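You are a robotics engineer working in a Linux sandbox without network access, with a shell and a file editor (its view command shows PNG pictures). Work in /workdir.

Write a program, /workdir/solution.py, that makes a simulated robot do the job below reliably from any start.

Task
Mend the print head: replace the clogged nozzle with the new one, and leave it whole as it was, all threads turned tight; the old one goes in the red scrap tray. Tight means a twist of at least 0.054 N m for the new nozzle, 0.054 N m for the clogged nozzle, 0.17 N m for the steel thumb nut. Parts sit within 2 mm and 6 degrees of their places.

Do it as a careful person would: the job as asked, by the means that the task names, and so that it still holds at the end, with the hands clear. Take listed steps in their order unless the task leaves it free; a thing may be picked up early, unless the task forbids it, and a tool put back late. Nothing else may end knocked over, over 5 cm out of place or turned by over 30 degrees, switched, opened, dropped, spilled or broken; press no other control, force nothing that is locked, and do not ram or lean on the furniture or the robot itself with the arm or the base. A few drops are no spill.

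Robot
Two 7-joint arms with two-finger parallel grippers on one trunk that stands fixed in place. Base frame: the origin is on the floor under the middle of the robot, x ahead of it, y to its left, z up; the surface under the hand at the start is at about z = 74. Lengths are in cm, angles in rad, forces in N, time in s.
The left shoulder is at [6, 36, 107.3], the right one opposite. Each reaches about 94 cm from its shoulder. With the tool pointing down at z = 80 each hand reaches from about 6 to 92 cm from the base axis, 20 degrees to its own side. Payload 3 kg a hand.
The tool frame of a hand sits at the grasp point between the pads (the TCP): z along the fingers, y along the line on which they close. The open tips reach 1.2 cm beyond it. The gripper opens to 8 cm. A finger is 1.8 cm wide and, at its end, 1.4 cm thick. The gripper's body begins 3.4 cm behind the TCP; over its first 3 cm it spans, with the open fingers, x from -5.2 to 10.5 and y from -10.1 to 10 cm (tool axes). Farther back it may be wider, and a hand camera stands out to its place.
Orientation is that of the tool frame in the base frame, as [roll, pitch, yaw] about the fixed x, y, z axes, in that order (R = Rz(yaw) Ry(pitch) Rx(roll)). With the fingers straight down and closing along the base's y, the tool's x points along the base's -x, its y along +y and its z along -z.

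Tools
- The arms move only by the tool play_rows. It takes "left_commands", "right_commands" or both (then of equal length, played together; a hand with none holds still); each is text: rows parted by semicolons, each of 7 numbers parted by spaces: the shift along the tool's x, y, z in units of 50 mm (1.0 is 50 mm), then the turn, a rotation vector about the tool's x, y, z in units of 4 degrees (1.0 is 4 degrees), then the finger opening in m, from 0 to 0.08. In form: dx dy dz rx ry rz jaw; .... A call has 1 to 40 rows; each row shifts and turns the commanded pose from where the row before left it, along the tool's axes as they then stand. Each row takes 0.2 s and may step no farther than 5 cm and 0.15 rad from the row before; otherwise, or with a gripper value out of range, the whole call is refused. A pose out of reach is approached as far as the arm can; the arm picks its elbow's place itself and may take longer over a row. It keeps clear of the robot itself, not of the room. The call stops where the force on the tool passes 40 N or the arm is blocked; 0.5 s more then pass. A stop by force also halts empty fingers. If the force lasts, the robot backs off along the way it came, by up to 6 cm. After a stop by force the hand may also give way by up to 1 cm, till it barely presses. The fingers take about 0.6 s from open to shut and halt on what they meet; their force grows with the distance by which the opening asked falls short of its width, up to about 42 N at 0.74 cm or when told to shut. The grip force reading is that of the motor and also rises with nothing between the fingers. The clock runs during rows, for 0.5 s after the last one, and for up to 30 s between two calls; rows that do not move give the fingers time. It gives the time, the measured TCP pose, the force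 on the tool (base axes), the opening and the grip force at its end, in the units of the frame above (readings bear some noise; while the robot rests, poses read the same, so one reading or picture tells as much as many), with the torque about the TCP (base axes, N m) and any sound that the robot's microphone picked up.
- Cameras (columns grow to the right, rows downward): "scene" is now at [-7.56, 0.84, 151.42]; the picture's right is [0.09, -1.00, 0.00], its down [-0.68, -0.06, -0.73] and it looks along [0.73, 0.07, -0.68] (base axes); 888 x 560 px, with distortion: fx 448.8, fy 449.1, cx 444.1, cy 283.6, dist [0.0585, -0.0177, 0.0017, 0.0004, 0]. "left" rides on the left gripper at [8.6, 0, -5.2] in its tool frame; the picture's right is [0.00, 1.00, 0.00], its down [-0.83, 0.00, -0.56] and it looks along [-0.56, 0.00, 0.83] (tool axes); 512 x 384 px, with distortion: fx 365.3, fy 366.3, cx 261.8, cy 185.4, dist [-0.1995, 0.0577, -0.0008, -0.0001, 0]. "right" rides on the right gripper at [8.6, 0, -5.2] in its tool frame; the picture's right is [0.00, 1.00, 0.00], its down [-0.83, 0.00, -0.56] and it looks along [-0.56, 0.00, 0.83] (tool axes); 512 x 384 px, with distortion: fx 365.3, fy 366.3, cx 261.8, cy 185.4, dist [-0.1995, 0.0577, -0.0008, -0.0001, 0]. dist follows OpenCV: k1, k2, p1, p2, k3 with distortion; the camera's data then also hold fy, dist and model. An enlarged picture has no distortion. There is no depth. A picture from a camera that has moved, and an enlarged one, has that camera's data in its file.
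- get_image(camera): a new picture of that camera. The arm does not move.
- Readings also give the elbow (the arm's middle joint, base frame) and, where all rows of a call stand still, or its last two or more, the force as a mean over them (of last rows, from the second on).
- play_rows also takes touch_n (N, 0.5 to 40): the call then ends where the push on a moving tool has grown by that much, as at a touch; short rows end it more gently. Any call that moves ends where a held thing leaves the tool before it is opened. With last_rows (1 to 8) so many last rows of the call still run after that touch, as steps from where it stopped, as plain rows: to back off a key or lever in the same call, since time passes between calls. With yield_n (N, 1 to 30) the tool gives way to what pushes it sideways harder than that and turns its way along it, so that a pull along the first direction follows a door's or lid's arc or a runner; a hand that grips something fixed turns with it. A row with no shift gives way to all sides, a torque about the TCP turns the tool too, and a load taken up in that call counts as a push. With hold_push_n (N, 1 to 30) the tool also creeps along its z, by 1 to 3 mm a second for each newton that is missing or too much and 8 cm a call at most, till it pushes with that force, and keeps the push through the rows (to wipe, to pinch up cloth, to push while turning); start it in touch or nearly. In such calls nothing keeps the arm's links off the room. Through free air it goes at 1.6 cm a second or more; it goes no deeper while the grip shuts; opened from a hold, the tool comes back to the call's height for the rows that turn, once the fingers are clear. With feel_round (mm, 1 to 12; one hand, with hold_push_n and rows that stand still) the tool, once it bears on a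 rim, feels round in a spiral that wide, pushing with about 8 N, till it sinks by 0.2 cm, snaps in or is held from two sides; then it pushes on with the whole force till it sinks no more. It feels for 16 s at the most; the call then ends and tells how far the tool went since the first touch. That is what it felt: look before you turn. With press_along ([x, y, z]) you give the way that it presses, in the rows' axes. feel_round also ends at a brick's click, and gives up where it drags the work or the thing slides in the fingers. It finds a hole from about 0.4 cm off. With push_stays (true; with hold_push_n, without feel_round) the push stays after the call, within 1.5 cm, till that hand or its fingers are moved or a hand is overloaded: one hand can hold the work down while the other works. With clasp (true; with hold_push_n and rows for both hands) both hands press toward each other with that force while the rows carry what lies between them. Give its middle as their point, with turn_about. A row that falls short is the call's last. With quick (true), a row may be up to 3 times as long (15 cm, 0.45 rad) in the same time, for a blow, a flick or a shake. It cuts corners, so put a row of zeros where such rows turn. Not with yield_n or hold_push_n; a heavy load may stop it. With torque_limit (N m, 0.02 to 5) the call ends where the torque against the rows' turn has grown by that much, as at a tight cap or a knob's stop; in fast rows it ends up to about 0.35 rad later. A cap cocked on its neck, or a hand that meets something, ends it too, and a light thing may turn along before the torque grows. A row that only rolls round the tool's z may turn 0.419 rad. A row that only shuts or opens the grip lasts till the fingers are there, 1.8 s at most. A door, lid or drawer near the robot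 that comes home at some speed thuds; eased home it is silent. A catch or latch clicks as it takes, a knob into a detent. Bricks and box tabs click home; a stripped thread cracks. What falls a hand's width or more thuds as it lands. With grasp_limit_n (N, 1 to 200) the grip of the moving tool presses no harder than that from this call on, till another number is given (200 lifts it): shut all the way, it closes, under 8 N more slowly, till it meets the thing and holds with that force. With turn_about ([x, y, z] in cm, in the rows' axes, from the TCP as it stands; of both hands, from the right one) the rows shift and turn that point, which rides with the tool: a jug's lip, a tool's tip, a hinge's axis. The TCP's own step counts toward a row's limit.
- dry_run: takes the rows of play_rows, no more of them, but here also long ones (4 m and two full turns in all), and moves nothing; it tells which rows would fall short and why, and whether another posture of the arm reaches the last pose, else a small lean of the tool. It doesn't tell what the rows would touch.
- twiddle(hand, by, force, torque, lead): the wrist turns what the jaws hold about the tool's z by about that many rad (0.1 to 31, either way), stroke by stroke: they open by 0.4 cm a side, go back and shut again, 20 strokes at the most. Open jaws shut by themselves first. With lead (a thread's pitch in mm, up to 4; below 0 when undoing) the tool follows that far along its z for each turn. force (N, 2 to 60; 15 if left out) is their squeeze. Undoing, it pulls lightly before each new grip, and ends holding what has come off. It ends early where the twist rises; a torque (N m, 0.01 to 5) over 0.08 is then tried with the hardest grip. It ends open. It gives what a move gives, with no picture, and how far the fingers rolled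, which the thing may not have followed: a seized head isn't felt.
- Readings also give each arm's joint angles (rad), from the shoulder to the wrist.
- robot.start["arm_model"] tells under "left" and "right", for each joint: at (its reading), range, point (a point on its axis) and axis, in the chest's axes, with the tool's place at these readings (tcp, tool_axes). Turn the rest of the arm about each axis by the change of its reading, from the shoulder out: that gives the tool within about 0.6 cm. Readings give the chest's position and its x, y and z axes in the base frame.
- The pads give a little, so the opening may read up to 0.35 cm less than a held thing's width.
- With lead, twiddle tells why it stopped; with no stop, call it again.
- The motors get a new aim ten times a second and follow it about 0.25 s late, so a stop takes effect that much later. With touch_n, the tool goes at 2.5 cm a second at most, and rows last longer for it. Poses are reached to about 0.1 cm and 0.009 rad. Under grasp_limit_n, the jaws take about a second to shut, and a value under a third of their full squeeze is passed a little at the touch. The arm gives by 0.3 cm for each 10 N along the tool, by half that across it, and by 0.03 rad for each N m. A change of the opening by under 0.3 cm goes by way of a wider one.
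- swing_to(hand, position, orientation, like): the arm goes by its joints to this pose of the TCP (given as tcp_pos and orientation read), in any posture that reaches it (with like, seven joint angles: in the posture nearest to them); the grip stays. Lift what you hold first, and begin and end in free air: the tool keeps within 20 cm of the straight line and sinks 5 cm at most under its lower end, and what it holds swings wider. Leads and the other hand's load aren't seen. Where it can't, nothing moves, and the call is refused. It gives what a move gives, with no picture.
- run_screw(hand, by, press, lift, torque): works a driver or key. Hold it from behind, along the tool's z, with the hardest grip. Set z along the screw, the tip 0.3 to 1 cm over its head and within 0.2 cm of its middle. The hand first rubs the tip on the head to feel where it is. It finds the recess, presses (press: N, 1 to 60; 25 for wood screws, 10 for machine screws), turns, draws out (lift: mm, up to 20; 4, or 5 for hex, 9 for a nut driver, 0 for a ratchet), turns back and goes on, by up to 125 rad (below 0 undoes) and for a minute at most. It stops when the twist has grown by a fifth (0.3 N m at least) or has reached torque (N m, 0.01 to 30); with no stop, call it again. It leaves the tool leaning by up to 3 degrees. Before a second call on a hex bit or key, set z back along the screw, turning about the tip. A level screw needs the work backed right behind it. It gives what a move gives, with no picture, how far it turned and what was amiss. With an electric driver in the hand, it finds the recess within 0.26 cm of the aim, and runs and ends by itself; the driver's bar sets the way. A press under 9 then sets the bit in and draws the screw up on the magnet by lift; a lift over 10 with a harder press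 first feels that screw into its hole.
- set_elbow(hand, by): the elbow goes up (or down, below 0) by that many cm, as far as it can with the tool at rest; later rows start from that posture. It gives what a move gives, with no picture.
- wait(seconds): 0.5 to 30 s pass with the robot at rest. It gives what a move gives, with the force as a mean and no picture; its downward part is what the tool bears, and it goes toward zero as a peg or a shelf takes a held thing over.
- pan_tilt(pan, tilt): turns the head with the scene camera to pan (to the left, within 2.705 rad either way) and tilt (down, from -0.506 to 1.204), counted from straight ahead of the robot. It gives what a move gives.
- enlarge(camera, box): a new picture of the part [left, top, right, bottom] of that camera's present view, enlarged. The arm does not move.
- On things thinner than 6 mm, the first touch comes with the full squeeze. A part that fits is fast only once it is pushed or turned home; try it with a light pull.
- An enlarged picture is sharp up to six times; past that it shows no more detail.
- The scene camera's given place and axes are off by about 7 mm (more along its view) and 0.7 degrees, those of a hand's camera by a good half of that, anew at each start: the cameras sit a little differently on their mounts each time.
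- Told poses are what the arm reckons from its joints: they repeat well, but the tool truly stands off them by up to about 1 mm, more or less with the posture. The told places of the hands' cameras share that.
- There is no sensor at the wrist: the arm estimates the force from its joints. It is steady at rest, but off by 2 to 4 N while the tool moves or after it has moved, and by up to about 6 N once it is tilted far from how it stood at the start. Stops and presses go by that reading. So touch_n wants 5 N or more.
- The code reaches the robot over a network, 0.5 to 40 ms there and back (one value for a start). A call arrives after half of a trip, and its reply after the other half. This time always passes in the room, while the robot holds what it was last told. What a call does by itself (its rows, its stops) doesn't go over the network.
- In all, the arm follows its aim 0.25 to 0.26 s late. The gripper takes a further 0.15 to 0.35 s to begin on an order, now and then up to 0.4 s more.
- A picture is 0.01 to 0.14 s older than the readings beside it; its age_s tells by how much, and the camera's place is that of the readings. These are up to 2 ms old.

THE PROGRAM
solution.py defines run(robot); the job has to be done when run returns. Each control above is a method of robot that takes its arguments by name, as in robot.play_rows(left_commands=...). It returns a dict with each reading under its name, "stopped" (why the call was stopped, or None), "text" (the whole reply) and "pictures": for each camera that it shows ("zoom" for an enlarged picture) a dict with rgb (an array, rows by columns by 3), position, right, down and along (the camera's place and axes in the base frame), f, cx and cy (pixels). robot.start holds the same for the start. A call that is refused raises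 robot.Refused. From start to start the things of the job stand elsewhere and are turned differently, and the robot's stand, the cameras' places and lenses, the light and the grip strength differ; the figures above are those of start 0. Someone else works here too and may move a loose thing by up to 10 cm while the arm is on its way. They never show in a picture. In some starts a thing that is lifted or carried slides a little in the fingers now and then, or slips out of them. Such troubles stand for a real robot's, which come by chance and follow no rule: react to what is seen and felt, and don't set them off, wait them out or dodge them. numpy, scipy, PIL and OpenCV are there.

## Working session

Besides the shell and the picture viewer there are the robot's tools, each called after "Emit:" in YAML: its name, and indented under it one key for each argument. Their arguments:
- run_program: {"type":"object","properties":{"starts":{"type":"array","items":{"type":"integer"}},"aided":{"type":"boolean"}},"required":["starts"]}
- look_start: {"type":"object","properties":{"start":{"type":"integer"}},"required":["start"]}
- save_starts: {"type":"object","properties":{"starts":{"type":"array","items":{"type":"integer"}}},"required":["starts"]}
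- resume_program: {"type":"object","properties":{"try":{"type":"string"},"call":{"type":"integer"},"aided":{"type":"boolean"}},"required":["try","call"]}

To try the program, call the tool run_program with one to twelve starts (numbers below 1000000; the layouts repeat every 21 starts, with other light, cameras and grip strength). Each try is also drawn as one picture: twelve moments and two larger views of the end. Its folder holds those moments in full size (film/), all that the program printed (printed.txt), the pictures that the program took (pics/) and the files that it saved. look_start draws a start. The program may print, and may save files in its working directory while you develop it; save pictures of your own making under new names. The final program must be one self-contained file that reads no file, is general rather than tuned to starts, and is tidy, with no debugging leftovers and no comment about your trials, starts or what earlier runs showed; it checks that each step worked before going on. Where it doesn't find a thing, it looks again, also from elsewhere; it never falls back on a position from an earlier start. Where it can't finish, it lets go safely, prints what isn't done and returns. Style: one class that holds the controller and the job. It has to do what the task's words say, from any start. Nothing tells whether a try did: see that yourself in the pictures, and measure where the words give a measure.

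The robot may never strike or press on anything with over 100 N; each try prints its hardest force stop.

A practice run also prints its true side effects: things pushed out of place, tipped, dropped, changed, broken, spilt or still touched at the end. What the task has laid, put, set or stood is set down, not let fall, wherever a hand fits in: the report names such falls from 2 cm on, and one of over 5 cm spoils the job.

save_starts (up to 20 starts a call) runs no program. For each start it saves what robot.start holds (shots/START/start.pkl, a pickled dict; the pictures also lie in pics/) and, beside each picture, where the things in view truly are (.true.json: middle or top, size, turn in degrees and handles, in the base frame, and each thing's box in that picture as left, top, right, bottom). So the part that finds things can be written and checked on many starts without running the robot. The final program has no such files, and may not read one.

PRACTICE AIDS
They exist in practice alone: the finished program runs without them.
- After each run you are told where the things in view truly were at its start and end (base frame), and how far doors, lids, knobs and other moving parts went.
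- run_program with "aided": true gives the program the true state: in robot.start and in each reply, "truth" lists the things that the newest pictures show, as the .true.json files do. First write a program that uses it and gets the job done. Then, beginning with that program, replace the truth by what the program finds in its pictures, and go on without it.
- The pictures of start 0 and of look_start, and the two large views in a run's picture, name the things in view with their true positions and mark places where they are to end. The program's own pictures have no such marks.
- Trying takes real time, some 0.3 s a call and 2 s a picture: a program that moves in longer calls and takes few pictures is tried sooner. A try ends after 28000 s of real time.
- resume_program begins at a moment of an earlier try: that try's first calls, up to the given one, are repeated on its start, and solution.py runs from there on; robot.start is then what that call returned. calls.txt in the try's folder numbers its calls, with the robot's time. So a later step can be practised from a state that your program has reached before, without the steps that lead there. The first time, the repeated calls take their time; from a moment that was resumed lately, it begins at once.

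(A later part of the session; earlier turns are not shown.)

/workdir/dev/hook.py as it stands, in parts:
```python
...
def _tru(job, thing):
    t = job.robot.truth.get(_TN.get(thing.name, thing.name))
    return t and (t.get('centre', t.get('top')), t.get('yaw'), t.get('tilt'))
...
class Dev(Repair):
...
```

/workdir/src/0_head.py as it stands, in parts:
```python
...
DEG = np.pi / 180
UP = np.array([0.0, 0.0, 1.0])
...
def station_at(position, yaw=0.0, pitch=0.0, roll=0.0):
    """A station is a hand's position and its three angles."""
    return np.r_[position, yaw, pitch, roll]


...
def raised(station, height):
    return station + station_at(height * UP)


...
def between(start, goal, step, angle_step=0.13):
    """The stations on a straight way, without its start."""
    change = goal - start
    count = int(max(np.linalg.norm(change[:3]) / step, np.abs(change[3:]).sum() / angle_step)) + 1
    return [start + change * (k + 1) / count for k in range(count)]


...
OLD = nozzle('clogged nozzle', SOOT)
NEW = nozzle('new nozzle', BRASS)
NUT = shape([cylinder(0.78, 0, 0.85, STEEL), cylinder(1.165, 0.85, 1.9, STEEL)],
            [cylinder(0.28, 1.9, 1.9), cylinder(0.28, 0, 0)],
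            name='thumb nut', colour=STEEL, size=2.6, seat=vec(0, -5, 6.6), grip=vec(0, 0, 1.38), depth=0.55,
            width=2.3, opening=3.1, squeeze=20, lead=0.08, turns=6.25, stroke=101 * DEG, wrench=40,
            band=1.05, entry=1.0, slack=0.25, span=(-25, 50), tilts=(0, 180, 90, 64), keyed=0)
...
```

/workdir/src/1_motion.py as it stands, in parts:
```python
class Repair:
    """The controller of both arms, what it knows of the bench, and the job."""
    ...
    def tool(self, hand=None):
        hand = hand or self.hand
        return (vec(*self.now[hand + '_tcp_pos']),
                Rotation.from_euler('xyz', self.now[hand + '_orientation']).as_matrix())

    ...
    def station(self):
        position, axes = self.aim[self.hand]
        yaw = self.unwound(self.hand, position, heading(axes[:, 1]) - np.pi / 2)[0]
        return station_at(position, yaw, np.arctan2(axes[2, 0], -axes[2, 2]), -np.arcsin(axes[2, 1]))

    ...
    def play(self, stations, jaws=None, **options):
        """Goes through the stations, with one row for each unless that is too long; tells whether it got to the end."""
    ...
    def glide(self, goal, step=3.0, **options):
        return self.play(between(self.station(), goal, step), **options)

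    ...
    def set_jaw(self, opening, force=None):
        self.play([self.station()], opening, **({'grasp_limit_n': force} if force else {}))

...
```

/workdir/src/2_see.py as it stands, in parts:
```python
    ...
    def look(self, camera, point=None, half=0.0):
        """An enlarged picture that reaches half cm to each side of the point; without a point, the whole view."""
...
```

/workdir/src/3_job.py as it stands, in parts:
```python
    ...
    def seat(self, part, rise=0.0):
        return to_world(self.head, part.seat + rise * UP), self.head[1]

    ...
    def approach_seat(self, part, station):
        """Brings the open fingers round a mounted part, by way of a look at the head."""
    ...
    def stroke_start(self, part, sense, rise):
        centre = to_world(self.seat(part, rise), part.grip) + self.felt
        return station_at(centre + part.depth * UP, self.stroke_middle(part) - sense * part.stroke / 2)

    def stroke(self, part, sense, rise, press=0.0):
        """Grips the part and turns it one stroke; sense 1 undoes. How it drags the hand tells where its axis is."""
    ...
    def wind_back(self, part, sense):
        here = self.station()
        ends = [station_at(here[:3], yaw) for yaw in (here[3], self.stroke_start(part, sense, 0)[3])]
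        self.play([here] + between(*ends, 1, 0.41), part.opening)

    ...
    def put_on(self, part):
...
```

View /workdir/runs/052_start203/film.png

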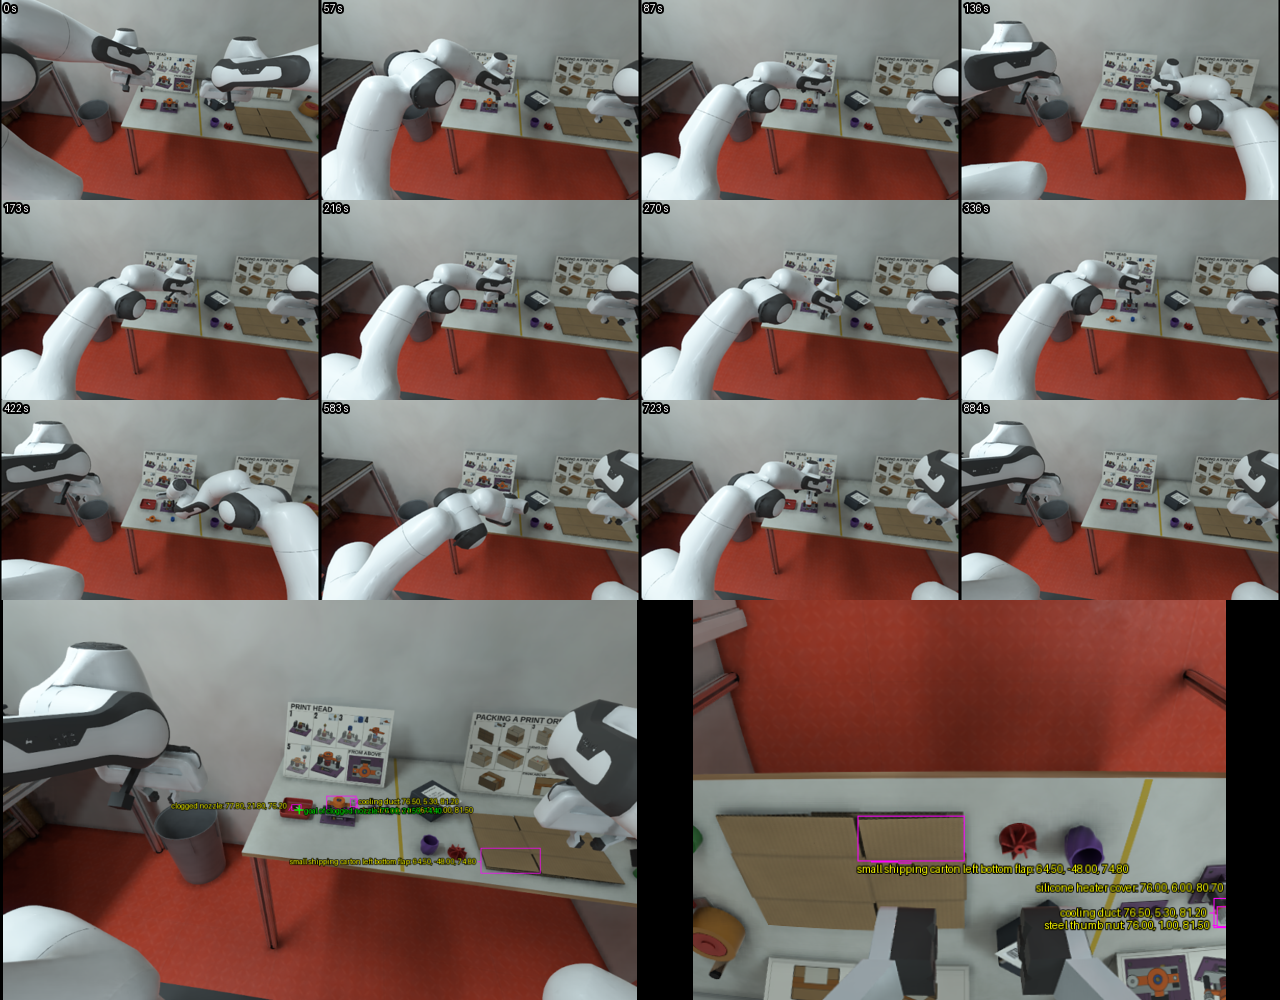

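```bash
cd /workdir && cat > tmp/x2.py <<'E'
def EXTRA(job):
    part = NUT if NUT in job.mounted else NEW
    job.felt = np.zeros(3)
    st = job.approach_seat(part, job.stroke_start(part, 1, 0))
    job.set_jaw(0.0, 200)
    job.now = job.robot.wait(seconds=1)
    t0 = job.now[job.hand + '_torque'][2]
    out = []
    for k in range(14):
        job.play([job.station() + station_at(0 * UP, 0.35 * DEG)] * 3)
        job.look(job.hand, job.seat(part)[0], 4)
        out.append('%.2f/%s' % (abs(job.now[job.hand + '_torque'][2] - t0), _tru(job, part)[1]))
    print(part.name, 'grip', job.now[job.hand + '_grasp_force'], 'undo torque / true yaw:', ' '.join(out))
E
python3 dev/build.py resume=runs/051_start135:11 until=11 extra=tmp/x2.py
```

```text
resume at call 335
```

Emit:
resume_program:
  try: "051_start135"
  call: 335
  aided: true

```text
start 135: the program ran to its end; ended at 693 s after 38 calls; force stops 0; side effects: head nut is still touched; picture: runs/053_start135/film.png
truly, at the start (base frame, cm): cooling duct middle [76.4, 10.2, 81.2], turned -90.0 degrees; new nozzle middle [75.1, -0.4, 76.0], turned -50.0 degrees; silicone heater cover middle [76.0, 11.0, 80.7], turned -90.0 degrees; steel thumb nut middle [76.0, 6.0, 81.5], turned -90.0 degrees; clogged nozzle middle [76.0, 11.0, 80.4], turned -90.0 degrees; red scrap tray top [77.0, 26.5, 74.4], turned -90.0 degrees; printed plant pot middle [65.0, -19.0, 76.4], turned -90.0 degrees; printed impeller middle [65.0, -28.0, 75.3], turned -70.0 degrees; shipping label middle [84.2, -24.3, 81.5], turned -45.0 degrees; label feeder middle [86.1, -22.4, 77.7], turned -45.0 degrees; small shipping carton left bottom flap middle [64.5, -43.0, 74.8], turned to 0.0 degrees (shut 90.0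, open 0.0); red scrap tray middle [77.0, 26.5, 75.2], turned -90.0 degrees
truly, at the end (base frame, cm): cooling duct middle [76.5, 10.2, 81.2], turned -90.0 degrees; new nozzle middle [76.0, 11.0, 80.4], turned -50.0 degrees; silicone heater cover middle [76.0, 11.0, 80.7], turned -93.0 degrees; steel thumb nut middle [76.0, 6.0, 81.5], turned -31.0 degrees; clogged nozzle middle [77.4, 26.8, 75.2], turned 151.0 degrees; red scrap tray top [77.0, 26.5, 74.4], turned -90.0 degrees; red scrap tray middle [77.0, 26.5, 75.2], turned -90.0 degrees; printed plant pot middle [65.0, -19.0, 76.4], turned -90.0 degrees; label feeder middle [86.1, -22.4, 77.7], turned -45.0 degrees; leaflet middle [106.3, 16.4, 87.3], turned -85.0 degrees; shipping label middle [84.2, -24.3, 81.5], turned -45.0 degrees; printed impeller middle [65.0, -28.0, 75.3], turned -70.0 degrees; small shipping carton left bottom flap middle [64.5, -43.0, 74.8], turned to 0.0 degrees (shut 90.0, open 0.0)
truly, parts that move: small shipping carton left bottom flap turns from 90 (shut) to 0 (open) degrees: 0 at the start, 0 to 0 on the way, 0 at the end; small shipping carton left wall turns from 90 (shut) to 0 (open) degrees: 2 at the start, 2 to 2 on the way, 2 at the end; small shipping carton left top flap turns from 90 (shut) to 0 (open) degrees: 0 at the start, 0 to 0 on the way, 0 at the end
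thumb nut grip 41.9 undo torque / true yaw: 0.07/-31.0 0.03/-31.0 0.03/-31.0 0.01/-31.0 0.02/-31.0 0.02/-31.0 0.08/-31.0 0.08/-31.0 0.06/-31.0 0.05/-31.0 0.17/-31.0 0.12/-31.0 0.15/-31.0 0.19/-31.0
{}
done #373 t693 real 31
```

```bash
cd /workdir && sed -i 's/range(14)/range(30)/; s/0.35 \* DEG/0.8 * DEG/' tmp/x2.py && python3 dev/build.py resume=runs/051_start135:11 until=11 extra=tmp/x2.py
```

```text
resume at call 335
```

Emit:
resume_program:
  try: "051_start135"
  call: 335
  aided: true

```text
start 135: the program ran to its end; ended at 711 s after 69 calls; force stops 0; side effects: head nut is still touched; picture: runs/054_start135/film.png
truly, at the start (base frame, cm): cooling duct middle [76.4, 10.2, 81.2], turned -90.0 degrees; new nozzle middle [75.1, -0.4, 76.0], turned -50.0 degrees; silicone heater cover middle [76.0, 11.0, 80.7], turned -90.0 degrees; steel thumb nut middle [76.0, 6.0, 81.5], turned -90.0 degrees; clogged nozzle middle [76.0, 11.0, 80.4], turned -90.0 degrees; red scrap tray top [77.0, 26.5, 74.4], turned -90.0 degrees; printed plant pot middle [65.0, -19.0, 76.4], turned -90.0 degrees; printed impeller middle [65.0, -28.0, 75.3], turned -70.0 degrees; shipping label middle [84.2, -24.3, 81.5], turned -45.0 degrees; label feeder middle [86.1, -22.4, 77.7], turned -45.0 degrees; small shipping carton left bottom flap middle [64.5, -43.0, 74.8], turned to 0.0 degrees (shut 90.0, open 0.0); red scrap tray middle [77.0, 26.5, 75.2], turned -90.0 degrees
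truly, at the end (base frame, cm): cooling duct middle [76.5, 10.2, 81.2], turned -90.0 degrees; new nozzle middle [76.0, 11.0, 80.4], turned -50.0 degrees; silicone heater cover middle [76.0, 11.0, 80.7], turned -93.0 degrees; steel thumb nut middle [76.0, 6.0, 81.5], turned -16.0 degrees; clogged nozzle middle [77.4, 26.8, 75.2], turned 151.0 degrees; red scrap tray top [77.0, 26.5, 74.4], turned -90.0 degrees; red scrap tray middle [77.0, 26.5, 75.2], turned -90.0 degrees; printed plant pot middle [65.0, -19.0, 76.4], turned -90.0 degrees; label feeder middle [86.1, -22.4, 77.7], turned -45.0 degrees; leaflet middle [106.3, 16.4, 87.3], turned -85.0 degrees; shipping label middle [84.2, -24.3, 81.5], turned -45.0 degrees; printed impeller middle [65.0, -28.0, 75.3], turned -70.0 degrees; small shipping carton left bottom flap middle [64.5, -43.0, 74.8], turned to 0.0 degrees (shut 90.0, open 0.0)
truly, parts that move: small shipping carton left bottom flap turns from 90 (shut) to 0 (open) degrees: 0 at the start, 0 to 0 on the way, 0 at the end
thumb nut grip 41.9 undo torque / true yaw: 0.04/-31.0 0.07/-31.0 0.05/-31.0 0.03/-31.0 0.07/-31.0 0.13/-30.0 0.03/-30.0 0.11/-30.0 0.07/-30.0 0.13/-29.0 0.11/-29.0 0.15/-29.0 0.18/-29.0 0.28/-28.0 0.31/-28.0 0.24/-27.0 0.28/-26.0 0.17/-26.0 0.23/-25.0 0.13/-24.0 0.10/-24.0 0.12/-23.0 0.04/-22.0 0.13/-21.0 0.16/-21.0 0.19/-20.0 0.26/-19.0 0.11/-18.0 0.13/-17.0 0.22/-16.0
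{}
done #404 t711 real 55
```

```bash
cd /workdir && python3 dev/build.py resume=runs/051_start135:7 until=7 extra=tmp/x2.py
```

```text
resume at call 203
```

```bash
cd /workdir && cat > tmp/x3.py <<'E'
def _sweep(job, n):
    out = []
    for k in range(n):
        job.play([job.station() + station_at(0 * UP, 0.8 * DEG)] * 2)
        out.append(job.now[job.hand + '_torque'][2])
    return np.array(out)
def _put_on(job, part):
    Repair.put_on(job, part)
    if not part.lead: return
    job.felt = np.zeros(3)
    st = job.approach_seat(part, job.stroke_start(part, 1, 0))
    job.glide(st - station_at(0 * UP, 8 * DEG))
    free = _sweep(job, 10).mean()
    job.set_jaw(0.0, 200)
    grip = job.now[job.hand + '_grasp_force']
    t = np.abs(np.convolve(_sweep(job, 36) - free, np.ones(5) / 5, 'valid'))
    print(part.name, 'grip', grip, 'free %.2f' % free, 'undo peak %.2f' % t.max(), t[::3])
    job.set_jaw(part.opening); job.glide(raised(job.station(), 3.5), 1.0)
Dev.put_on = _put_on
E
python3 dev/build.py extra=tmp/x3.py
```

```text
(no output)
```

Emit:
run_program:
  starts: [200,201,202,203,204,205,206,207,208,209,210,211]
  aided: true

```text
start 200: the program ran to its end; ended at 847 s after 501 calls; force stops 0; side effects: none; picture: runs/055_start200/film.png
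truly, at the start (base frame, cm): cooling duct middle [76.4, 5.2, 81.2], turned -90.0 degrees; new nozzle middle [75.8, -14.4, 76.0], turned -143.0 degrees; silicone heater cover middle [76.0, 6.0, 80.7], turned -90.0 degrees; steel thumb nut middle [76.0, 1.0, 81.5], turned -90.0 degrees; clogged nozzle middle [76.0, 6.0, 80.4], turned -90.0 degrees; red scrap tray top [77.0, 21.5, 74.4], turned -90.0 degrees; printed plant pot middle [65.0, -24.0, 76.4], turned -90.0 degrees; red scrap tray middle [77.0, 21.5, 75.2], turned -90.0 degrees; printed impeller middle [65.0, -33.0, 75.3], turned -70.0 degrees
truly, at the end (base frame, cm): cooling duct middle [76.4, 5.3, 81.2], turned -90.0 degrees; new nozzle middle [76.0, 6.0, 80.4], turned -108.0 degrees; silicone heater cover middle [76.0, 6.0, 80.7], turned -90.0 degrees; steel thumb nut middle [76.0, 1.0, 81.5], turned -36.0 degrees; clogged nozzle middle [77.0, 21.5, 75.2], turned 150.0 degrees; red scrap tray top [77.0, 21.5, 74.4], turned -90.0 degrees
truly, parts that move: small shipping carton left bottom flap turns from 90 (shut) to 0 (open) degrees: 0 at the start, 0 to 0 on the way, 0 at the end; small shipping carton left wall turns from 90 (shut) to 0 (open) degrees: 2 at the start, 2 to 2 on the way, 2 at the end; small shipping carton left top flap turns from 90 (shut) to 0 (open) degrees: 0 at the start, 0 to 0 on the way, 0 at the end; small shipping carton front top flap turns from 90 (shut) to 0 (open) degrees: 0 at the start, 0 to 0 on the way, 0 at the end
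new nozzle grip 34.3 free 0.25 undo peak 0.10 [0.1  0.04 0.02 0.07 0.04 0.03 0.02 0.04 0.02 0.03 0.  ]
thumb nut grip 34.0 free 0.15 undo peak 0.11 [0.06 0.05 0.09 0.08 0.03 0.03 0.07 0.05 0.02 0.01 0.02]
{'drops': 1, 'finds': 1, 'parks': 3, 'setins': 4, 'presses': 1}
done #501 t847 real 791

start 201: the program ran to its end; ended at 870 s after 525 calls; force stops 0; side effects: none; picture: runs/055_start201/film.png
truly, at the start (base frame, cm): cooling duct middle [68.0, -9.4, 81.2], turned -45.0 degrees; new nozzle middle [85.3, -11.5, 76.0], turned 30.0 degrees; silicone heater cover middle [67.2, -9.2, 80.7], turned -45.0 degrees; steel thumb nut middle [70.7, -12.7, 81.5], turned -45.0 degrees; clogged nozzle middle [67.2, -9.2, 80.4], turned -45.0 degrees; red scrap tray top [75.8, -3.2, 74.4], turned 131.0 degrees; leaflet middle [85.4, 14.4, 87.3], turned -39.0 degrees; red scrap tray middle [75.8, -3.2, 75.2], turned 131.0 degrees
truly, at the end (base frame, cm): cooling duct middle [68.0, -9.5, 81.2], turned -45.0 degrees; new nozzle middle [67.2, -9.2, 80.4], turned 44.0 degrees; silicone heater cover middle [67.2, -9.2, 80.7], turned -43.0 degrees; steel thumb nut middle [70.7, -12.7, 81.5], turned 95.0 degrees; clogged nozzle middle [73.9, -3.2, 75.1], turned 110.0 degrees; red scrap tray top [75.8, -3.2, 74.4], turned 131.0 degrees
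truly, parts that move: small shipping carton left top flap turns from 90 (shut) to 0 (open) degrees: 0 at the start, 0 to 0 on the way, 0 at the end; small shipping carton left wall turns from 90 (shut) to 0 (open) degrees: 2 at the start, 2 to 2 on the way, 2 at the end; small shipping carton front top flap turns from 90 (shut) to 0 (open) degrees: 0 at the start, 0 to 0 on the way, 0 at the end; small shipping carton left bottom flap turns from 90 (shut) to 0 (open) degrees: 0 at the start, 0 to 0 on the way, 0 at the end
new nozzle grip 39.1 free -0.09 undo peak 0.09 [0.04 0.07 0.05 0.02 0.   0.03 0.02 0.07 0.08 0.01 0.04]
thumb nut grip 39.0 free -0.04 undo peak 0.22 [0.22 0.2  0.17 0.09 0.1  0.1  0.1  0.01 0.04 0.02 0.12]
{'drops': 1, 'finds': 3, 'parks': 5, 'setins': 7, 'presses': 1}
done #525 t870 real 769

start 202: the program ran to its end; ended at 793 s after 462 calls; force stops 0; side effects: none; picture: runs/055_start202/film.png
truly, at the start (base frame, cm): cooling duct middle [76.4, 0.2, 81.2], turned -90.0 degrees; new nozzle middle [65.1, -19.9, 76.0], turned -38.0 degrees; silicone heater cover middle [76.0, 1.0, 80.7], turned -90.0 degrees; steel thumb nut middle [76.0, -4.0, 81.5], turned -90.0 degrees; clogged nozzle middle [76.0, 1.0, 80.4], turned -90.0 degrees; red scrap tray top [77.0, 16.5, 74.4], turned -90.0 degrees; printed plant pot middle [65.0, -29.0, 76.4], turned -90.0 degrees; printed impeller middle [65.0, -38.0, 75.3], turned -70.0 degrees; shipping label middle [84.2, -34.3, 81.5], turned -45.0 degrees; small shipping carton left bottom flap middle [64.5, -53.0, 74.8], turned to 0.0 degrees (shut 90.0, open 0.0); label feeder middle [86.1, -32.4, 77.7], turned -45.0 degrees
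truly, at the end (base frame, cm): cooling duct middle [76.5, 0.2, 81.2], turned -90.0 degrees; new nozzle middle [76.0, 1.0, 80.4], turned -6.0 degrees; silicone heater cover middle [76.0, 1.0, 80.7], turned -90.0 degrees; steel thumb nut middle [76.0, -4.0, 81.5], turned -70.0 degrees; clogged nozzle middle [77.3, 15.8, 75.1], turned 140.0 degrees; red scrap tray top [77.0, 16.5, 74.4], turned -90.0 degrees; printed impeller middle [65.0, -38.0, 75.3], turned -70.0 degrees; printed plant pot middle [65.0, -29.0, 76.4], turned -90.0 degrees
truly, parts that move: small shipping carton left bottom flap turns from 90 (shut) to 0 (open) degrees: 0 at the start, 0 to 0 on the way, 0 at the end; small shipping carton left wall turns from 90 (shut) to 0 (open) degrees: 2 at the start, 2 to 2 on the way, 2 at the end; small shipping carton front bottom flap turns from 90 (shut) to 0 (open) degrees: 0 at the start, 0 to 0 on the way, 0 at the end; small shipping carton left top flap turns from 90 (shut) to 0 (open) degrees: 0 at the start, 0 to 0 on the way, 0 at the end
new nozzle grip 45.3 free -0.09 undo peak 0.07 [0.01 0.05 0.04 0.05 0.05 0.02 0.04 0.05 0.06 0.05 0.  ]
thumb nut grip 45.1 free -0.12 undo peak 0.22 [0.14 0.14 0.16 0.14 0.18 0.18 0.19 0.17 0.13 0.1  0.08]
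{'parks': 3, 'setins': 4, 'presses': 1}
done #462 t793 real 758

start 203: the program ran to its end; ended at 848 s after 498 calls; force stops 0; side effects: none; picture: runs/055_start203/film.png
truly, at the start (base frame, cm): cooling duct middle [76.4, 5.2, 81.2], turned -90.0 degrees; new nozzle middle [92.4, -13.4, 76.0], turned -5.0 degrees; silicone heater cover middle [76.0, 6.0, 80.7], turned -90.0 degrees; steel thumb nut middle [76.0, 1.0, 81.5], turned -90.0 degrees; clogged nozzle middle [76.0, 6.0, 80.4], turned -90.0 degrees; red scrap tray top [77.0, 21.5, 74.4], turned -90.0 degrees; printed plant pot middle [65.0, -24.0, 76.4], turned -90.0 degrees; red scrap tray middle [77.0, 21.5, 75.2], turned -90.0 degrees; printed impeller middle [65.0, -33.0, 75.3], turned -70.0 degrees; shipping label middle [84.2, -29.3, 81.5], turned -45.0 degrees
truly, at the end (base frame, cm): cooling duct middle [76.4, 5.3, 81.2], turned -90.0 degrees; new nozzle middle [76.0, 6.0, 80.4], turned 21.0 degrees; silicone heater cover middle [76.0, 6.0, 80.7], turned -91.0 degrees; steel thumb nut middle [76.0, 1.0, 81.5], turned 78.0 degrees; clogged nozzle middle [77.4, 22.1, 75.1], turned 148.0 degrees; red scrap tray top [77.0, 21.5, 74.4], turned -90.0 degrees; small shipping carton left bottom flap middle [64.5, -48.0, 74.8], turned to 0.0 degrees (shut 90.0, open 0.0)
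truly, parts that move: small shipping carton left bottom flap turns from 90 (shut) to 0 (open) degrees: 0 at the start, 0 to 0 on the way, 0 at the end; small shipping carton left top flap turns from 90 (shut) to 0 (open) degrees: 0 at the start, 0 to 0 on the way, 0 at the end; small shipping carton left wall turns from 90 (shut) to 0 (open) degrees: 2 at the start, 2 to 2 on the way, 2 at the end; small shipping carton front top flap turns from 90 (shut) to 0 (open) degrees: 0 at the start, 0 to 0 on the way, 0 at the end
new nozzle grip 38.5 free -0.05 undo peak 0.09 [0.09 0.04 0.09 0.08 0.08 0.05 0.03 0.   0.01 0.06 0.05]
thumb nut grip 37.7 free -0.10 undo peak 0.24 [0.18 0.16 0.13 0.11 0.09 0.01 0.01 0.09 0.19 0.21 0.23]
{'parks': 3, 'setins': 4, 'presses': 1}
done #498 t848 real 773

start 204: the program ran to its end; ended at 761 s after 451 calls; force stops 0; side effects: none; picture: runs/055_start204/film.png
truly, at the start (base frame, cm): cooling duct middle [68.0, -9.4, 81.2], turned -45.0 degrees; new nozzle middle [71.5, 1.5, 76.0], turned 68.0 degrees; silicone heater cover middle [67.2, -9.2, 80.7], turned -45.0 degrees; steel thumb nut middle [70.7, -12.7, 81.5], turned -45.0 degrees; clogged nozzle middle [67.2, -9.2, 80.4], turned -45.0 degrees; red scrap tray top [56.9, 2.5, 74.4], turned -45.0 degrees; red scrap tray middle [56.9, 2.5, 75.2], turned -45.0 degrees; leaflet middle [86.0, 12.2, 87.3], turned -40.0 degrees; printed plant pot middle [80.6, -38.2, 76.4], turned -45.0 degrees
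truly, at the end (base frame, cm): cooling duct middle [68.0, -9.5, 81.2], turned -45.0 degrees; new nozzle middle [67.2, -9.2, 80.4], turned 95.0 degrees; silicone heater cover middle [67.2, -9.2, 80.7], turned -45.0 degrees; steel thumb nut middle [70.7, -12.7, 81.5], turned 6.0 degrees; clogged nozzle middle [56.2, 2.7, 75.2], turned 123.0 degrees; red scrap tray top [56.9, 2.5, 74.4], turned -45.0 degrees
truly, parts that move: small shipping carton left wall turns from 90 (shut) to 0 (open) degrees: 2 at the start, 2 to 2 on the way, 2 at the end; small shipping carton left bottom flap turns from 90 (shut) to 0 (open) degrees: 0 at the start, 0 to 0 on the way, 0 at the end; small shipping carton left top flap turns from 90 (shut) to 0 (open) degrees: 0 at the start, 0 to 0 on the way, 0 at the end
new nozzle grip 35.2 free 0.03 undo peak 0.17 [0.09 0.11 0.04 0.04 0.07 0.17 0.12 0.07 0.04 0.09 0.09]
thumb nut grip 34.8 free 0.06 undo peak 0.29 [0.21 0.16 0.14 0.15 0.19 0.12 0.1  0.06 0.12 0.14 0.22]
{'parks': 3, 'setins': 4, 'presses': 2}
done #451 t761 real 681

start 205: the program ran to its end; ended at 775 s after 466 calls; force stops 0; side effects: none; picture: runs/055_start205/film.png
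truly, at the start (base frame, cm): cooling duct middle [68.0, -9.4, 81.2], turned -45.0 degrees; new nozzle middle [78.2, -3.0, 76.0], turned -101.0 degrees; silicone heater cover middle [67.2, -9.2, 80.7], turned -45.0 degrees; steel thumb nut middle [70.7, -12.7, 81.5], turned -45.0 degrees; clogged nozzle middle [67.2, -9.2, 80.4], turned -45.0 degrees; red scrap tray top [56.9, 2.5, 74.4], turned -45.0 degrees; red scrap tray middle [56.9, 2.5, 75.2], turned -45.0 degrees; leaflet middle [86.9, 10.2, 87.3], turned -38.0 degrees; printed plant pot middle [80.6, -38.2, 76.4], turned -45.0 degrees
truly, at the end (base frame, cm): cooling duct middle [68.1, -9.4, 81.2], turned -45.0 degrees; new nozzle middle [67.2, -9.2, 80.4], turned -66.0 degrees; silicone heater cover middle [67.2, -9.2, 80.7], turned -34.0 degrees; steel thumb nut middle [70.7, -12.7, 81.5], turned 4.0 degrees; clogged nozzle middle [56.7, 2.4, 75.1], turned 120.0 degrees; red scrap tray top [56.9, 2.5, 74.4], turned -45.0 degrees
truly, parts that move: small shipping carton left wall turns from 90 (shut) to 0 (open) degrees: 2 at the start, 2 to 2 on the way, 2 at the end; small shipping carton left bottom flap turns from 90 (shut) to 0 (open) degrees: 0 at the start, 0 to 0 on the way, 0 at the end; small shipping carton left top flap turns from 90 (shut) to 0 (open) degrees: 0 at the start, 0 to 0 on the way, 0 at the end
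new nozzle grip 45.3 free 0.13 undo peak 0.18 [0.12 0.13 0.15 0.16 0.14 0.15 0.17 0.13 0.06 0.05 0.06]
thumb nut grip 44.9 free 0.12 undo peak 0.34 [0.06 0.05 0.03 0.   0.05 0.11 0.22 0.33 0.32 0.32 0.33]
{'finds': 1, 'parks': 3, 'setins': 4, 'presses': 1}
done #466 t775 real 697

start 206: the program ran to its end; ended at 771 s after 453 calls; force stops 0; side effects: none; picture: runs/055_start206/film.png
truly, at the start (base frame, cm): cooling duct middle [76.4, 10.2, 81.2], turned -90.0 degrees; new nozzle middle [85.9, 28.2, 76.0], turned 59.0 degrees; silicone heater cover middle [76.0, 11.0, 80.7], turned -90.0 degrees; steel thumb nut middle [76.0, 6.0, 81.5], turned -90.0 degrees; clogged nozzle middle [76.0, 11.0, 80.4], turned -90.0 degrees; red scrap tray top [77.0, 26.5, 74.4], turned -90.0 degrees; printed plant pot middle [65.0, -19.0, 76.4], turned -90.0 degrees; printed impeller middle [65.0, -28.0, 75.3], turned -70.0 degrees; shipping label middle [84.2, -24.3, 81.5], turned -45.0 degrees
truly, at the end (base frame, cm): cooling duct middle [76.4, 10.3, 81.2], turned -90.0 degrees; new nozzle middle [76.0, 11.0, 80.4], turned 87.0 degrees; silicone heater cover middle [76.0, 11.0, 80.7], turned -97.0 degrees; steel thumb nut middle [76.0, 6.0, 81.5], turned -71.0 degrees; clogged nozzle middle [77.3, 26.6, 75.1], turned 150.0 degrees; red scrap tray top [77.0, 26.5, 74.4], turned -90.0 degrees; small shipping carton left bottom flap middle [64.5, -43.0, 74.8], turned to 0.0 degrees (shut 90.0, open 0.0)
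truly, parts that move: small shipping carton left bottom flap turns from 90 (shut) to 0 (open) degrees: 0 at the start, 0 to 0 on the way, 0 at the end; small shipping carton front bottom flap turns from 90 (shut) to 0 (open) degrees: 0 at the start, 0 to 0 on the way, 0 at the end; small shipping carton left wall turns from 90 (shut) to 0 (open) degrees: 2 at the start, 2 to 2 on the way, 2 at the end; small shipping carton left top flap turns from 90 (shut) to 0 (open) degrees: 0 at the start, 0 to 0 on the way, 0 at the end
new nozzle grip 44.9 free -0.01 undo peak 0.11 [0.07 0.09 0.11 0.09 0.07 0.08 0.08 0.07 0.06 0.09 0.08]
thumb nut grip 45.0 free -0.07 undo peak 0.14 [0.11 0.11 0.13 0.1  0.08 0.1  0.11 0.11 0.11 0.06 0.02]
{'parks': 3, 'setins': 4, 'presses': 1}
done #453 t771 real 738

start 207: the program ran to its end; ended at 752 s after 447 calls; force stops 0; side effects: none; picture: runs/055_start207/film.png
truly, at the start (base frame, cm): cooling duct middle [76.4, 10.2, 81.2], turned -90.0 degrees; new nozzle middle [68.7, 19.8, 76.0], turned -70.0 degrees; steel thumb nut middle [76.0, 6.0, 81.5], turned -90.0 degrees; red scrap tray top [77.0, 26.5, 74.4], turned -90.0 degrees; printed plant pot middle [65.0, -19.0, 76.4], turned -90.0 degrees; red scrap tray middle [77.0, 26.5, 75.2], turned -90.0 degrees; printed impeller middle [65.0, -28.0, 75.3], turned -70.0 degrees
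truly, at the end (base frame, cm): cooling duct middle [76.5, 10.3, 81.2], turned -90.0 degrees; new nozzle middle [76.0, 11.0, 80.4], turned -40.0 degrees; silicone heater cover middle [76.0, 11.0, 80.7], turned -90.0 degrees; steel thumb nut middle [76.0, 6.0, 81.5], turned -9.0 degrees; clogged nozzle middle [77.8, 27.0, 75.2], turned 151.0 degrees; red scrap tray top [77.0, 26.5, 74.4], turned -90.0 degrees; small shipping carton left bottom flap middle [64.5, -43.0, 74.8], turned to 0.0 degrees (shut 90.0, open 0.0)
truly, parts that move: small shipping carton left bottom flap turns from 90 (shut) to 0 (open) degrees: 0 at the start, 0 to 0 on the way, 0 at the end; small shipping carton left wall turns from 90 (shut) to 0 (open) degrees: 2 at the start, 2 to 2 on the way, 2 at the end; small shipping carton left top flap turns from 90 (shut) to 0 (open) degrees: 0 at the start, 0 to 0 on the way, 0 at the end
new nozzle grip 33.8 free -0.12 undo peak 0.08 [0.05 0.06 0.03 0.   0.02 0.06 0.05 0.01 0.02 0.04 0.06]
thumb nut grip 34.3 free -0.10 undo peak 0.19 [0.09 0.14 0.16 0.14 0.1  0.04 0.04 0.04 0.02 0.07 0.08]
{'parks': 3, 'setins': 4, 'presses': 1}
done #447 t752 real 704

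start 208: the program ran to its end; ended at 746 s after 444 calls; force stops 0; side effects: none; picture: runs/055_start208/film.png
truly, at the start (base frame, cm): cooling duct middle [75.1, -2.3, 81.2], turned -45.0 degrees; new nozzle middle [68.6, -8.4, 76.0], turned 176.0 degrees; silicone heater cover middle [74.2, -2.1, 80.7], turned -45.0 degrees; steel thumb nut middle [77.8, -5.7, 81.5], turned -45.0 degrees; clogged nozzle middle [74.2, -2.1, 80.4], turned -45.0 degrees; red scrap tray top [64.0, 9.5, 74.4], turned -45.0 degrees; red scrap tray middle [64.0, 9.5, 75.2], turned -45.0 degrees; printed plant pot middle [87.7, -31.1, 76.4], turned -45.0 degrees
truly, at the end (base frame, cm): cooling duct middle [75.1, -2.4, 81.2], turned -45.0 degrees; new nozzle middle [74.2, -2.1, 80.4], turned -155.0 degrees; silicone heater cover middle [74.2, -2.1, 80.7], turned -45.0 degrees; steel thumb nut middle [77.8, -5.7, 81.5], turned 5.0 degrees; clogged nozzle middle [63.5, 9.3, 75.1], turned 129.0 degrees; red scrap tray top [63.9, 9.6, 74.4], turned -45.0 degrees
truly, parts that move: small shipping carton left wall turns from 90 (shut) to 0 (open) degrees: 2 at the start, 2 to 2 on the way, 2 at the end; small shipping carton left bottom flap turns from 90 (shut) to 0 (open) degrees: 0 at the start, 0 to 0 on the way, 0 at the end; small shipping carton left top flap turns from 90 (shut) to 0 (open) degrees: 0 at the start, 0 to 0 on the way, 0 at the end
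new nozzle grip 36.8 free -0.06 undo peak 0.17 [0.01 0.01 0.02 0.02 0.02 0.17 0.11 0.07 0.   0.01 0.02]
thumb nut grip 37.4 free 0.00 undo peak 0.27 [0.25 0.23 0.18 0.11 0.1  0.14 0.11 0.06 0.07 0.05 0.11]
{'parks': 3, 'setins': 4, 'presses': 1}
done #444 t746 real 711

start 209: the program ran to its end; ended at 819 s after 459 calls; force stops 0; side effects: none; picture: runs/055_start209/film.png
truly, at the start (base frame, cm): cooling duct middle [81.4, 10.2, 81.2], turned -90.0 degrees; new nozzle middle [77.3, 12.3, 76.6], turned -53.0 degrees; silicone heater cover middle [81.0, 11.0, 80.7], turned -90.0 degrees; steel thumb nut middle [81.0, 6.0, 81.5], turned -90.0 degrees; clogged nozzle middle [81.0, 11.0, 80.4], turned -90.0 degrees; red scrap tray top [82.0, 26.5, 74.4], turned -90.0 degrees; printed plant pot middle [70.0, -19.0, 76.4], turned -90.0 degrees; printed impeller middle [70.0, -28.0, 75.3], turned -70.0 degrees; shipping label middle [89.2, -24.3, 81.5], turned -45.0 degrees; small shipping carton left bottom flap middle [69.5, -43.0, 74.8], turned to 0.0 degrees (shut 90.0, open 0.0)
truly, at the end (base frame, cm): cooling duct middle [81.5, 10.3, 81.2], turned -90.0 degrees; new nozzle middle [81.0, 11.0, 80.4], turned -29.0 degrees; silicone heater cover middle [81.0, 11.0, 80.7], turned -90.0 degrees; steel thumb nut middle [81.0, 6.0, 81.5], turned 158.0 degrees; clogged nozzle middle [80.9, 26.4, 75.1], turned -7.0 degrees; red scrap tray top [82.0, 26.5, 74.4], turned -90.0 degrees
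truly, parts that move: small shipping carton left bottom flap turns from 90 (shut) to 0 (open) degrees: 0 at the start, 0 to 0 on the way, 0 at the end; small shipping carton left wall turns from 90 (shut) to 0 (open) degrees: 2 at the start, 2 to 2 on the way, 2 at the end; small shipping carton left top flap turns from 90 (shut) to 0 (open) degrees: 0 at the start, 0 to 0 on the way, 0 at the end
new nozzle grip 37.5 free -0.00 undo peak 0.18 [0.13 0.16 0.18 0.18 0.11 0.09 0.01 0.01 0.06 0.09 0.11]
thumb nut grip 36.9 free -0.15 undo peak 0.11 [0.02 0.01 0.   0.01 0.07 0.08 0.05 0.   0.   0.07 0.07]
{'parks': 3, 'setins': 4, 'presses': 1}
done #459 t819 real 729

start 210: the program ran to its end; ended at 786 s after 462 calls; force stops 0; side effects: none; picture: runs/055_start210/film.png
truly, at the start (base frame, cm): cooling duct middle [76.4, 0.2, 81.2], turned -90.0 degrees; new nozzle middle [66.3, -16.8, 76.0], turned -162.0 degrees; silicone heater cover middle [76.0, 1.0, 80.7], turned -90.0 degrees; steel thumb nut middle [76.0, -4.0, 81.5], turned -90.0 degrees; clogged nozzle middle [76.0, 1.0, 80.4], turned -90.0 degrees; red scrap tray top [77.0, 16.5, 74.4], turned -90.0 degrees; printed plant pot middle [65.0, -29.0, 76.4], turned -90.0 degrees; printed impeller middle [65.0, -38.0, 75.3], turned -70.0 degrees; red scrap tray middle [77.0, 16.5, 75.2], turned -90.0 degrees; shipping label middle [84.2, -34.3, 81.5], turned -45.0 degrees; small shipping carton left bottom flap middle [64.5, -53.0, 74.8], turned to 0.0 degrees (shut 90.0, open 0.0)
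truly, at the end (base frame, cm): cooling duct middle [76.5, 0.2, 81.2], turned -90.0 degrees; new nozzle middle [76.0, 1.0, 80.4], turned -135.0 degrees; silicone heater cover middle [76.0, 1.0, 80.7], turned -90.0 degrees; steel thumb nut middle [76.0, -4.0, 81.5], turned 65.0 degrees; clogged nozzle middle [78.0, 16.5, 75.2], turned 151.0 degrees; red scrap tray top [77.0, 16.5, 74.4], turned -90.0 degrees; printed impeller middle [65.0, -38.0, 75.3], turned -70.0 degrees; printed plant pot middle [65.0, -29.0, 76.4], turned -90.0 degrees
truly, parts that move: small shipping carton left bottom flap turns from 90 (shut) to 0 (open) degrees: 0 at the start, 0 to 0 on the way, 0 at the end; small shipping carton left wall turns from 90 (shut) to 0 (open) degrees: 2 at the start, 2 to 2 on the way, 2 at the end; small shipping carton left top flap turns from 90 (shut) to 0 (open) degrees: 0 at the start, 0 to 0 on the way, 0 at the end; small shipping carton front bottom flap turns from 90 (shut) to 0 (open) degrees: 0 at the start, 0 to 0 on the way, 0 at the end
new nozzle grip 38.0 free 0.05 undo peak 0.17 [0.17 0.12 0.08 0.1  0.1  0.16 0.12 0.06 0.1  0.11 0.11]
thumb nut grip 38.4 free 0.01 undo peak 0.34 [0.12 0.24 0.29 0.26 0.31 0.34 0.29 0.17 0.14 0.15 0.07]
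{'parks': 3, 'setins': 4, 'presses': 1}
done #462 t786 real 724

start 211: the program ran to its end; ended at 764 s after 441 calls; force stops 0; side effects: none; picture: runs/055_start211/film.png
truly, at the start (base frame, cm): cooling duct middle [76.4, 5.2, 81.2], turned -90.0 degrees; new nozzle middle [66.4, 17.8, 76.0], turned -64.0 degrees; silicone heater cover middle [76.0, 6.0, 80.7], turned -90.0 degrees; steel thumb nut middle [76.0, 1.0, 81.5], turned -90.0 degrees; clogged nozzle middle [76.0, 6.0, 80.4], turned -90.0 degrees; red scrap tray top [77.0, 21.5, 74.4], turned -90.0 degrees; printed plant pot middle [65.0, -24.0, 76.4], turned -90.0 degrees; shipping label middle [84.2, -29.3, 81.5], turned -45.0 degrees; printed impeller middle [65.0, -33.0, 75.3], turned -70.0 degrees; label feeder middle [86.1, -27.4, 77.7], turned -45.0 degrees; red scrap tray middle [77.0, 21.5, 75.2], turned -90.0 degrees
truly, at the end (base frame, cm): cooling duct middle [76.4, 5.3, 81.2], turned -90.0 degrees; new nozzle middle [76.0, 6.0, 80.4], turned -38.0 degrees; silicone heater cover middle [76.0, 6.0, 80.7], turned -90.0 degrees; steel thumb nut middle [76.0, 1.0, 81.5], turned -101.0 degrees; clogged nozzle middle [77.4, 21.6, 75.1], turned 150.0 degrees; red scrap tray top [77.0, 21.5, 74.4], turned -90.0 degrees
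truly, parts that move: small shipping carton left wall turns from 90 (shut) to 0 (open) degrees: 2 at the start, 2 to 2 on the way, 2 at the end; small shipping carton left bottom flap turns from 90 (shut) to 0 (open) degrees: 0 at the start, 0 to 0 on the way, 0 at the end; small shipping carton left top flap turns from 90 (shut) to 0 (open) degrees: 0 at the start, 0 to 0 on the way, 0 at the end
new nozzle grip 42.1 free 0.11 undo peak 0.11 [0.11 0.09 0.08 0.03 0.   0.05 0.04 0.04 0.01 0.03 0.05]
thumb nut grip 41.9 free 0.19 undo peak 0.31 [0.3  0.21 0.19 0.18 0.14 0.14 0.11 0.11 0.17 0.18 0.29]
{'parks': 3, 'setins': 4, 'presses': 1}
done #441 t764 real 735
```

```bash
cd /workdir && cat > tmp/x4.py <<'E'
def EXTRA(job):
    part = NUT if NUT in job.mounted else OLD
    job.felt = np.zeros(3)
    job.approach_seat(part, job.stroke_start(part, -1, 0))
    def yaw():
        job.look(job.hand, job.seat(part)[0], 4); return _tru(job, part)[1]
    def tight(grip, n):
        part.wrench = grip; out = []
        for k in range(n):
            job.stroke(part, -1, 0); T = job.now[job.hand + '_torque'][2]; g = job.now[job.hand + '_grasp_force']
            job.wind_back(part, -1); out.append('%s (T %.2f g %.0f)' % (yaw(), T, g))
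        return ' '.join(out)
    print(part.name, 'start', yaw(), '| 40:', tight(40, 2))
    for grip in (6, 10, 15, 20, 25, 30, 40):
        job.wind_back(part, 1); part.wrench = 40; job.stroke(part, 1, 0); job.wind_back(part, -1)
        print('undone', yaw(), '| grip', grip, tight(grip, 4))
    job.play([job.station()] + between(job.station(), job.station() - station_at(0 * UP, part.stroke), 1, 0.41), part.opening)
    print('open-hand T', job.now[job.hand + '_torque'][2])
E
python3 dev/build.py resume=runs/055_start200:1 until=1 extra=tmp/x4.py
```

```text
resume at call 51
```

Emit:
resume_program:
  try: "055_start200"
  call: 51
  aided: true

```text
start 200: the program ran to its end; ended at 338 s after 127 calls; force stops 0; side effects: none; picture: runs/056_start200/film.png
truly, at the start (base frame, cm): cooling duct middle [76.4, 5.2, 81.2], turned -90.0 degrees; new nozzle middle [75.8, -14.4, 76.0], turned -143.0 degrees; silicone heater cover middle [76.0, 6.0, 80.7], turned -90.0 degrees; steel thumb nut middle [76.0, 1.0, 81.5], turned -90.0 degrees; clogged nozzle middle [76.0, 6.0, 80.4], turned -90.0 degrees; red scrap tray top [77.0, 21.5, 74.4], turned -90.0 degrees; printed plant pot middle [65.0, -24.0, 76.4], turned -90.0 degrees; red scrap tray middle [77.0, 21.5, 75.2], turned -90.0 degrees; printed impeller middle [65.0, -33.0, 75.3], turned -70.0 degrees
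truly, at the end (base frame, cm): cooling duct middle [76.5, 5.2, 81.2], turned -90.0 degrees; new nozzle middle [75.8, -14.4, 76.0], turned -143.0 degrees; silicone heater cover middle [76.0, 6.0, 80.7], turned -90.0 degrees; steel thumb nut middle [76.0, 1.0, 81.5], turned -118.0 degrees; clogged nozzle middle [76.0, 6.0, 80.4], turned -90.0 degrees; red scrap tray top [77.0, 21.5, 74.4], turned -90.0 degrees; red scrap tray middle [77.0, 21.5, 75.2], turned -90.0 degrees; leaflet middle [102.8, 5.6, 87.3], turned -98.0 degrees; printed plant pot middle [65.0, -24.0, 76.4], turned -90.0 degrees; label feeder middle [86.1, -27.4, 77.7], turned -45.0 degrees; shipping label middle [84.2, -29.3, 81.5], turned -45.0 degrees; printed impeller middle [65.0, -33.0, 75.3], turned -70.0 degrees
truly, parts that move: small shipping carton left bottom flap turns from 90 (shut) to 0 (open) degrees: 0 at the start, 0 to 0 on the way, 0 at the end; small shipping carton left wall turns from 90 (shut) to 0 (open) degrees: 2 at the start, 2 to 2 on the way, 2 at the end; small shipping carton left top flap turns from 90 (shut) to 0 (open) degrees: 0 at the start, 0 to 0 on the way, 0 at the end; small shipping carton front top flap turns from 90 (shut) to 0 (open) degrees: 0 at the start, 0 to 0 on the way, 0 at the end
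thumb nut start -90.0 | 40: -115.0 (T 0.43 g 34) -116.0 (T 0.48 g 34)
undone -25.0 | grip 6 -93.0 (T 0.25 g 6) -98.0 (T 0.16 g 3) -101.0 (T 0.23 g 7) -102.0 (T 0.11 g 6)
undone -1.0 | grip 10 -91.0 (T 0.35 g 10) -99.0 (T 0.29 g 10) -102.0 (T 0.29 g 9) -103.0 (T 0.17 g 9)
undone -2.0 | grip 15 -94.0 (T 0.23 g 13) -101.0 (T 0.33 g 13) -104.0 (T 0.28 g 15) -106.0 (T 0.28 g 14)
undone -4.0 | grip 20 -95.0 (T 0.41 g 19) -105.0 (T 0.30 g 20) -108.0 (T 0.28 g 20) -110.0 (T 0.43 g 21)
undone -25.0 | grip 25 -106.0 (T 0.38 g 19) -108.0 (T 0.27 g 20) -109.0 (T 0.21 g 22) -109.0 (T 0.29 g 20)
undone -25.0 | grip 30 -111.0 (T 0.52 g 32) -113.0 (T 0.48 g 31) -114.0 (T 0.29 g 31) -116.0 (T 0.52 g 31)
undone -26.0 | grip 40 -114.0 (T 0.29 g 34) -116.0 (T 0.59 g 35) -118.0 (T 0.34 g 34) -118.0 (T 0.45 g 34)
open-hand T 0.27
{}
done #178 t338 real 146
```

```bash
cd /workdir && cat > tmp/x5.py <<'E'
def EXTRA(job):
    part = NUT
    job.felt = np.zeros(3)
    st = job.stroke_start(part, -1, 0) - station_at(0 * UP, 25 * DEG)
    job.approach_seat(part, st)
    def yaw():
        job.look(job.hand, job.seat(part)[0], 4); return _tru(job, part)[1]
    print('start', yaw())
    for tq in (0.1, 0.17, 0.17, 0.22, 0.28, 0.35):
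        job.now = job.robot.twiddle(hand=job.hand, by=0.7, force=25, torque=tq, lead=0.8)
        txt = job.now['text']; job.aim[job.hand] = job.tool(); job.jaw[job.hand] = part.opening
        print('torque', tq, 'yaw', yaw(), '|', job.now['stopped'], '|', {k: v for k, v in job.now.items() if not k.startswith(('left', 'right', 'chest', 'head', 'pic', 'text', 'truth', 'time', 'stopped'))})
        job.glide(st)
E
python3 dev/build.py resume=runs/055_start200:1 until=1 extra=tmp/x5.py
```

```text
resume at call 51
```

Emit:
resume_program:
  try: "055_start200"
  call: 51
  aided: true

```text
start 200: the program ran to its end; ended at 224 s after 29 calls; force stops 0; side effects: none; picture: runs/057_start200/film.png
truly, at the start (base frame, cm): cooling duct middle [76.4, 5.2, 81.2], turned -90.0 degrees; new nozzle middle [75.8, -14.4, 76.0], turned -143.0 degrees; silicone heater cover middle [76.0, 6.0, 80.7], turned -90.0 degrees; steel thumb nut middle [76.0, 1.0, 81.5], turned -90.0 degrees; clogged nozzle middle [76.0, 6.0, 80.4], turned -90.0 degrees; red scrap tray top [77.0, 21.5, 74.4], turned -90.0 degrees; printed plant pot middle [65.0, -24.0, 76.4], turned -90.0 degrees; red scrap tray middle [77.0, 21.5, 75.2], turned -90.0 degrees; printed impeller middle [65.0, -33.0, 75.3], turned -70.0 degrees
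truly, at the end (base frame, cm): cooling duct middle [76.5, 5.2, 81.2], turned -90.0 degrees; new nozzle middle [75.8, -14.4, 76.0], turned -143.0 degrees; silicone heater cover middle [76.0, 6.0, 80.7], turned -90.0 degrees; steel thumb nut middle [76.0, 1.0, 81.5], turned -102.0 degrees; clogged nozzle middle [76.0, 6.0, 80.4], turned -90.0 degrees; red scrap tray top [77.0, 21.5, 74.4], turned -90.0 degrees; red scrap tray middle [77.0, 21.5, 75.2], turned -90.0 degrees; leaflet middle [102.8, 5.6, 87.3], turned -98.0 degrees; printed plant pot middle [65.0, -24.0, 76.4], turned -90.0 degrees; label feeder middle [86.1, -27.4, 77.7], turned -45.0 degrees; shipping label middle [84.2, -29.3, 81.5], turned -45.0 degrees; printed impeller middle [65.0, -33.0, 75.3], turned -70.0 degrees
truly, parts that move: small shipping carton left wall turns from 90 (shut) to 0 (open) degrees: 2 at the start, 2 to 2 on the way, 2 at the end; small shipping carton left top flap turns from 90 (shut) to 0 (open) degrees: 0 at the start, 0 to 0 on the way, 0 at the end; small shipping carton left bottom flap turns from 90 (shut) to 0 (open) degrees: 0 at the start, 0 to 0 on the way, 0 at the end; small shipping carton front top flap turns from 90 (shut) to 0 (open) degrees: 0 at the start, 0 to 0 on the way, 0 at the end
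start -90.0
torque 0.1 yaw -87.0 | the twist at the wrist rose to the torque asked for | {'fingers rolled': 0.035, 'strokes': 2}
torque 0.17 yaw -95.0 | the twist at the wrist rose to the torque asked for | {'fingers rolled': 0.017, 'strokes': 2}
torque 0.17 yaw -96.0 | the twist at the wrist rose to the torque asked for | {'fingers rolled': 0.244, 'strokes': 2}
torque 0.22 yaw -100.0 | the twist at the wrist rose to the torque asked for | {'fingers rolled': 0.314, 'strokes': 2}
torque 0.28 yaw -101.0 | None | {'fingers rolled': 0.698, 'strokes': 1}
torque 0.35 yaw -102.0 | None | {'fingers rolled': 0.698, 'strokes': 1}
{}
done #80 t224 real 58
```

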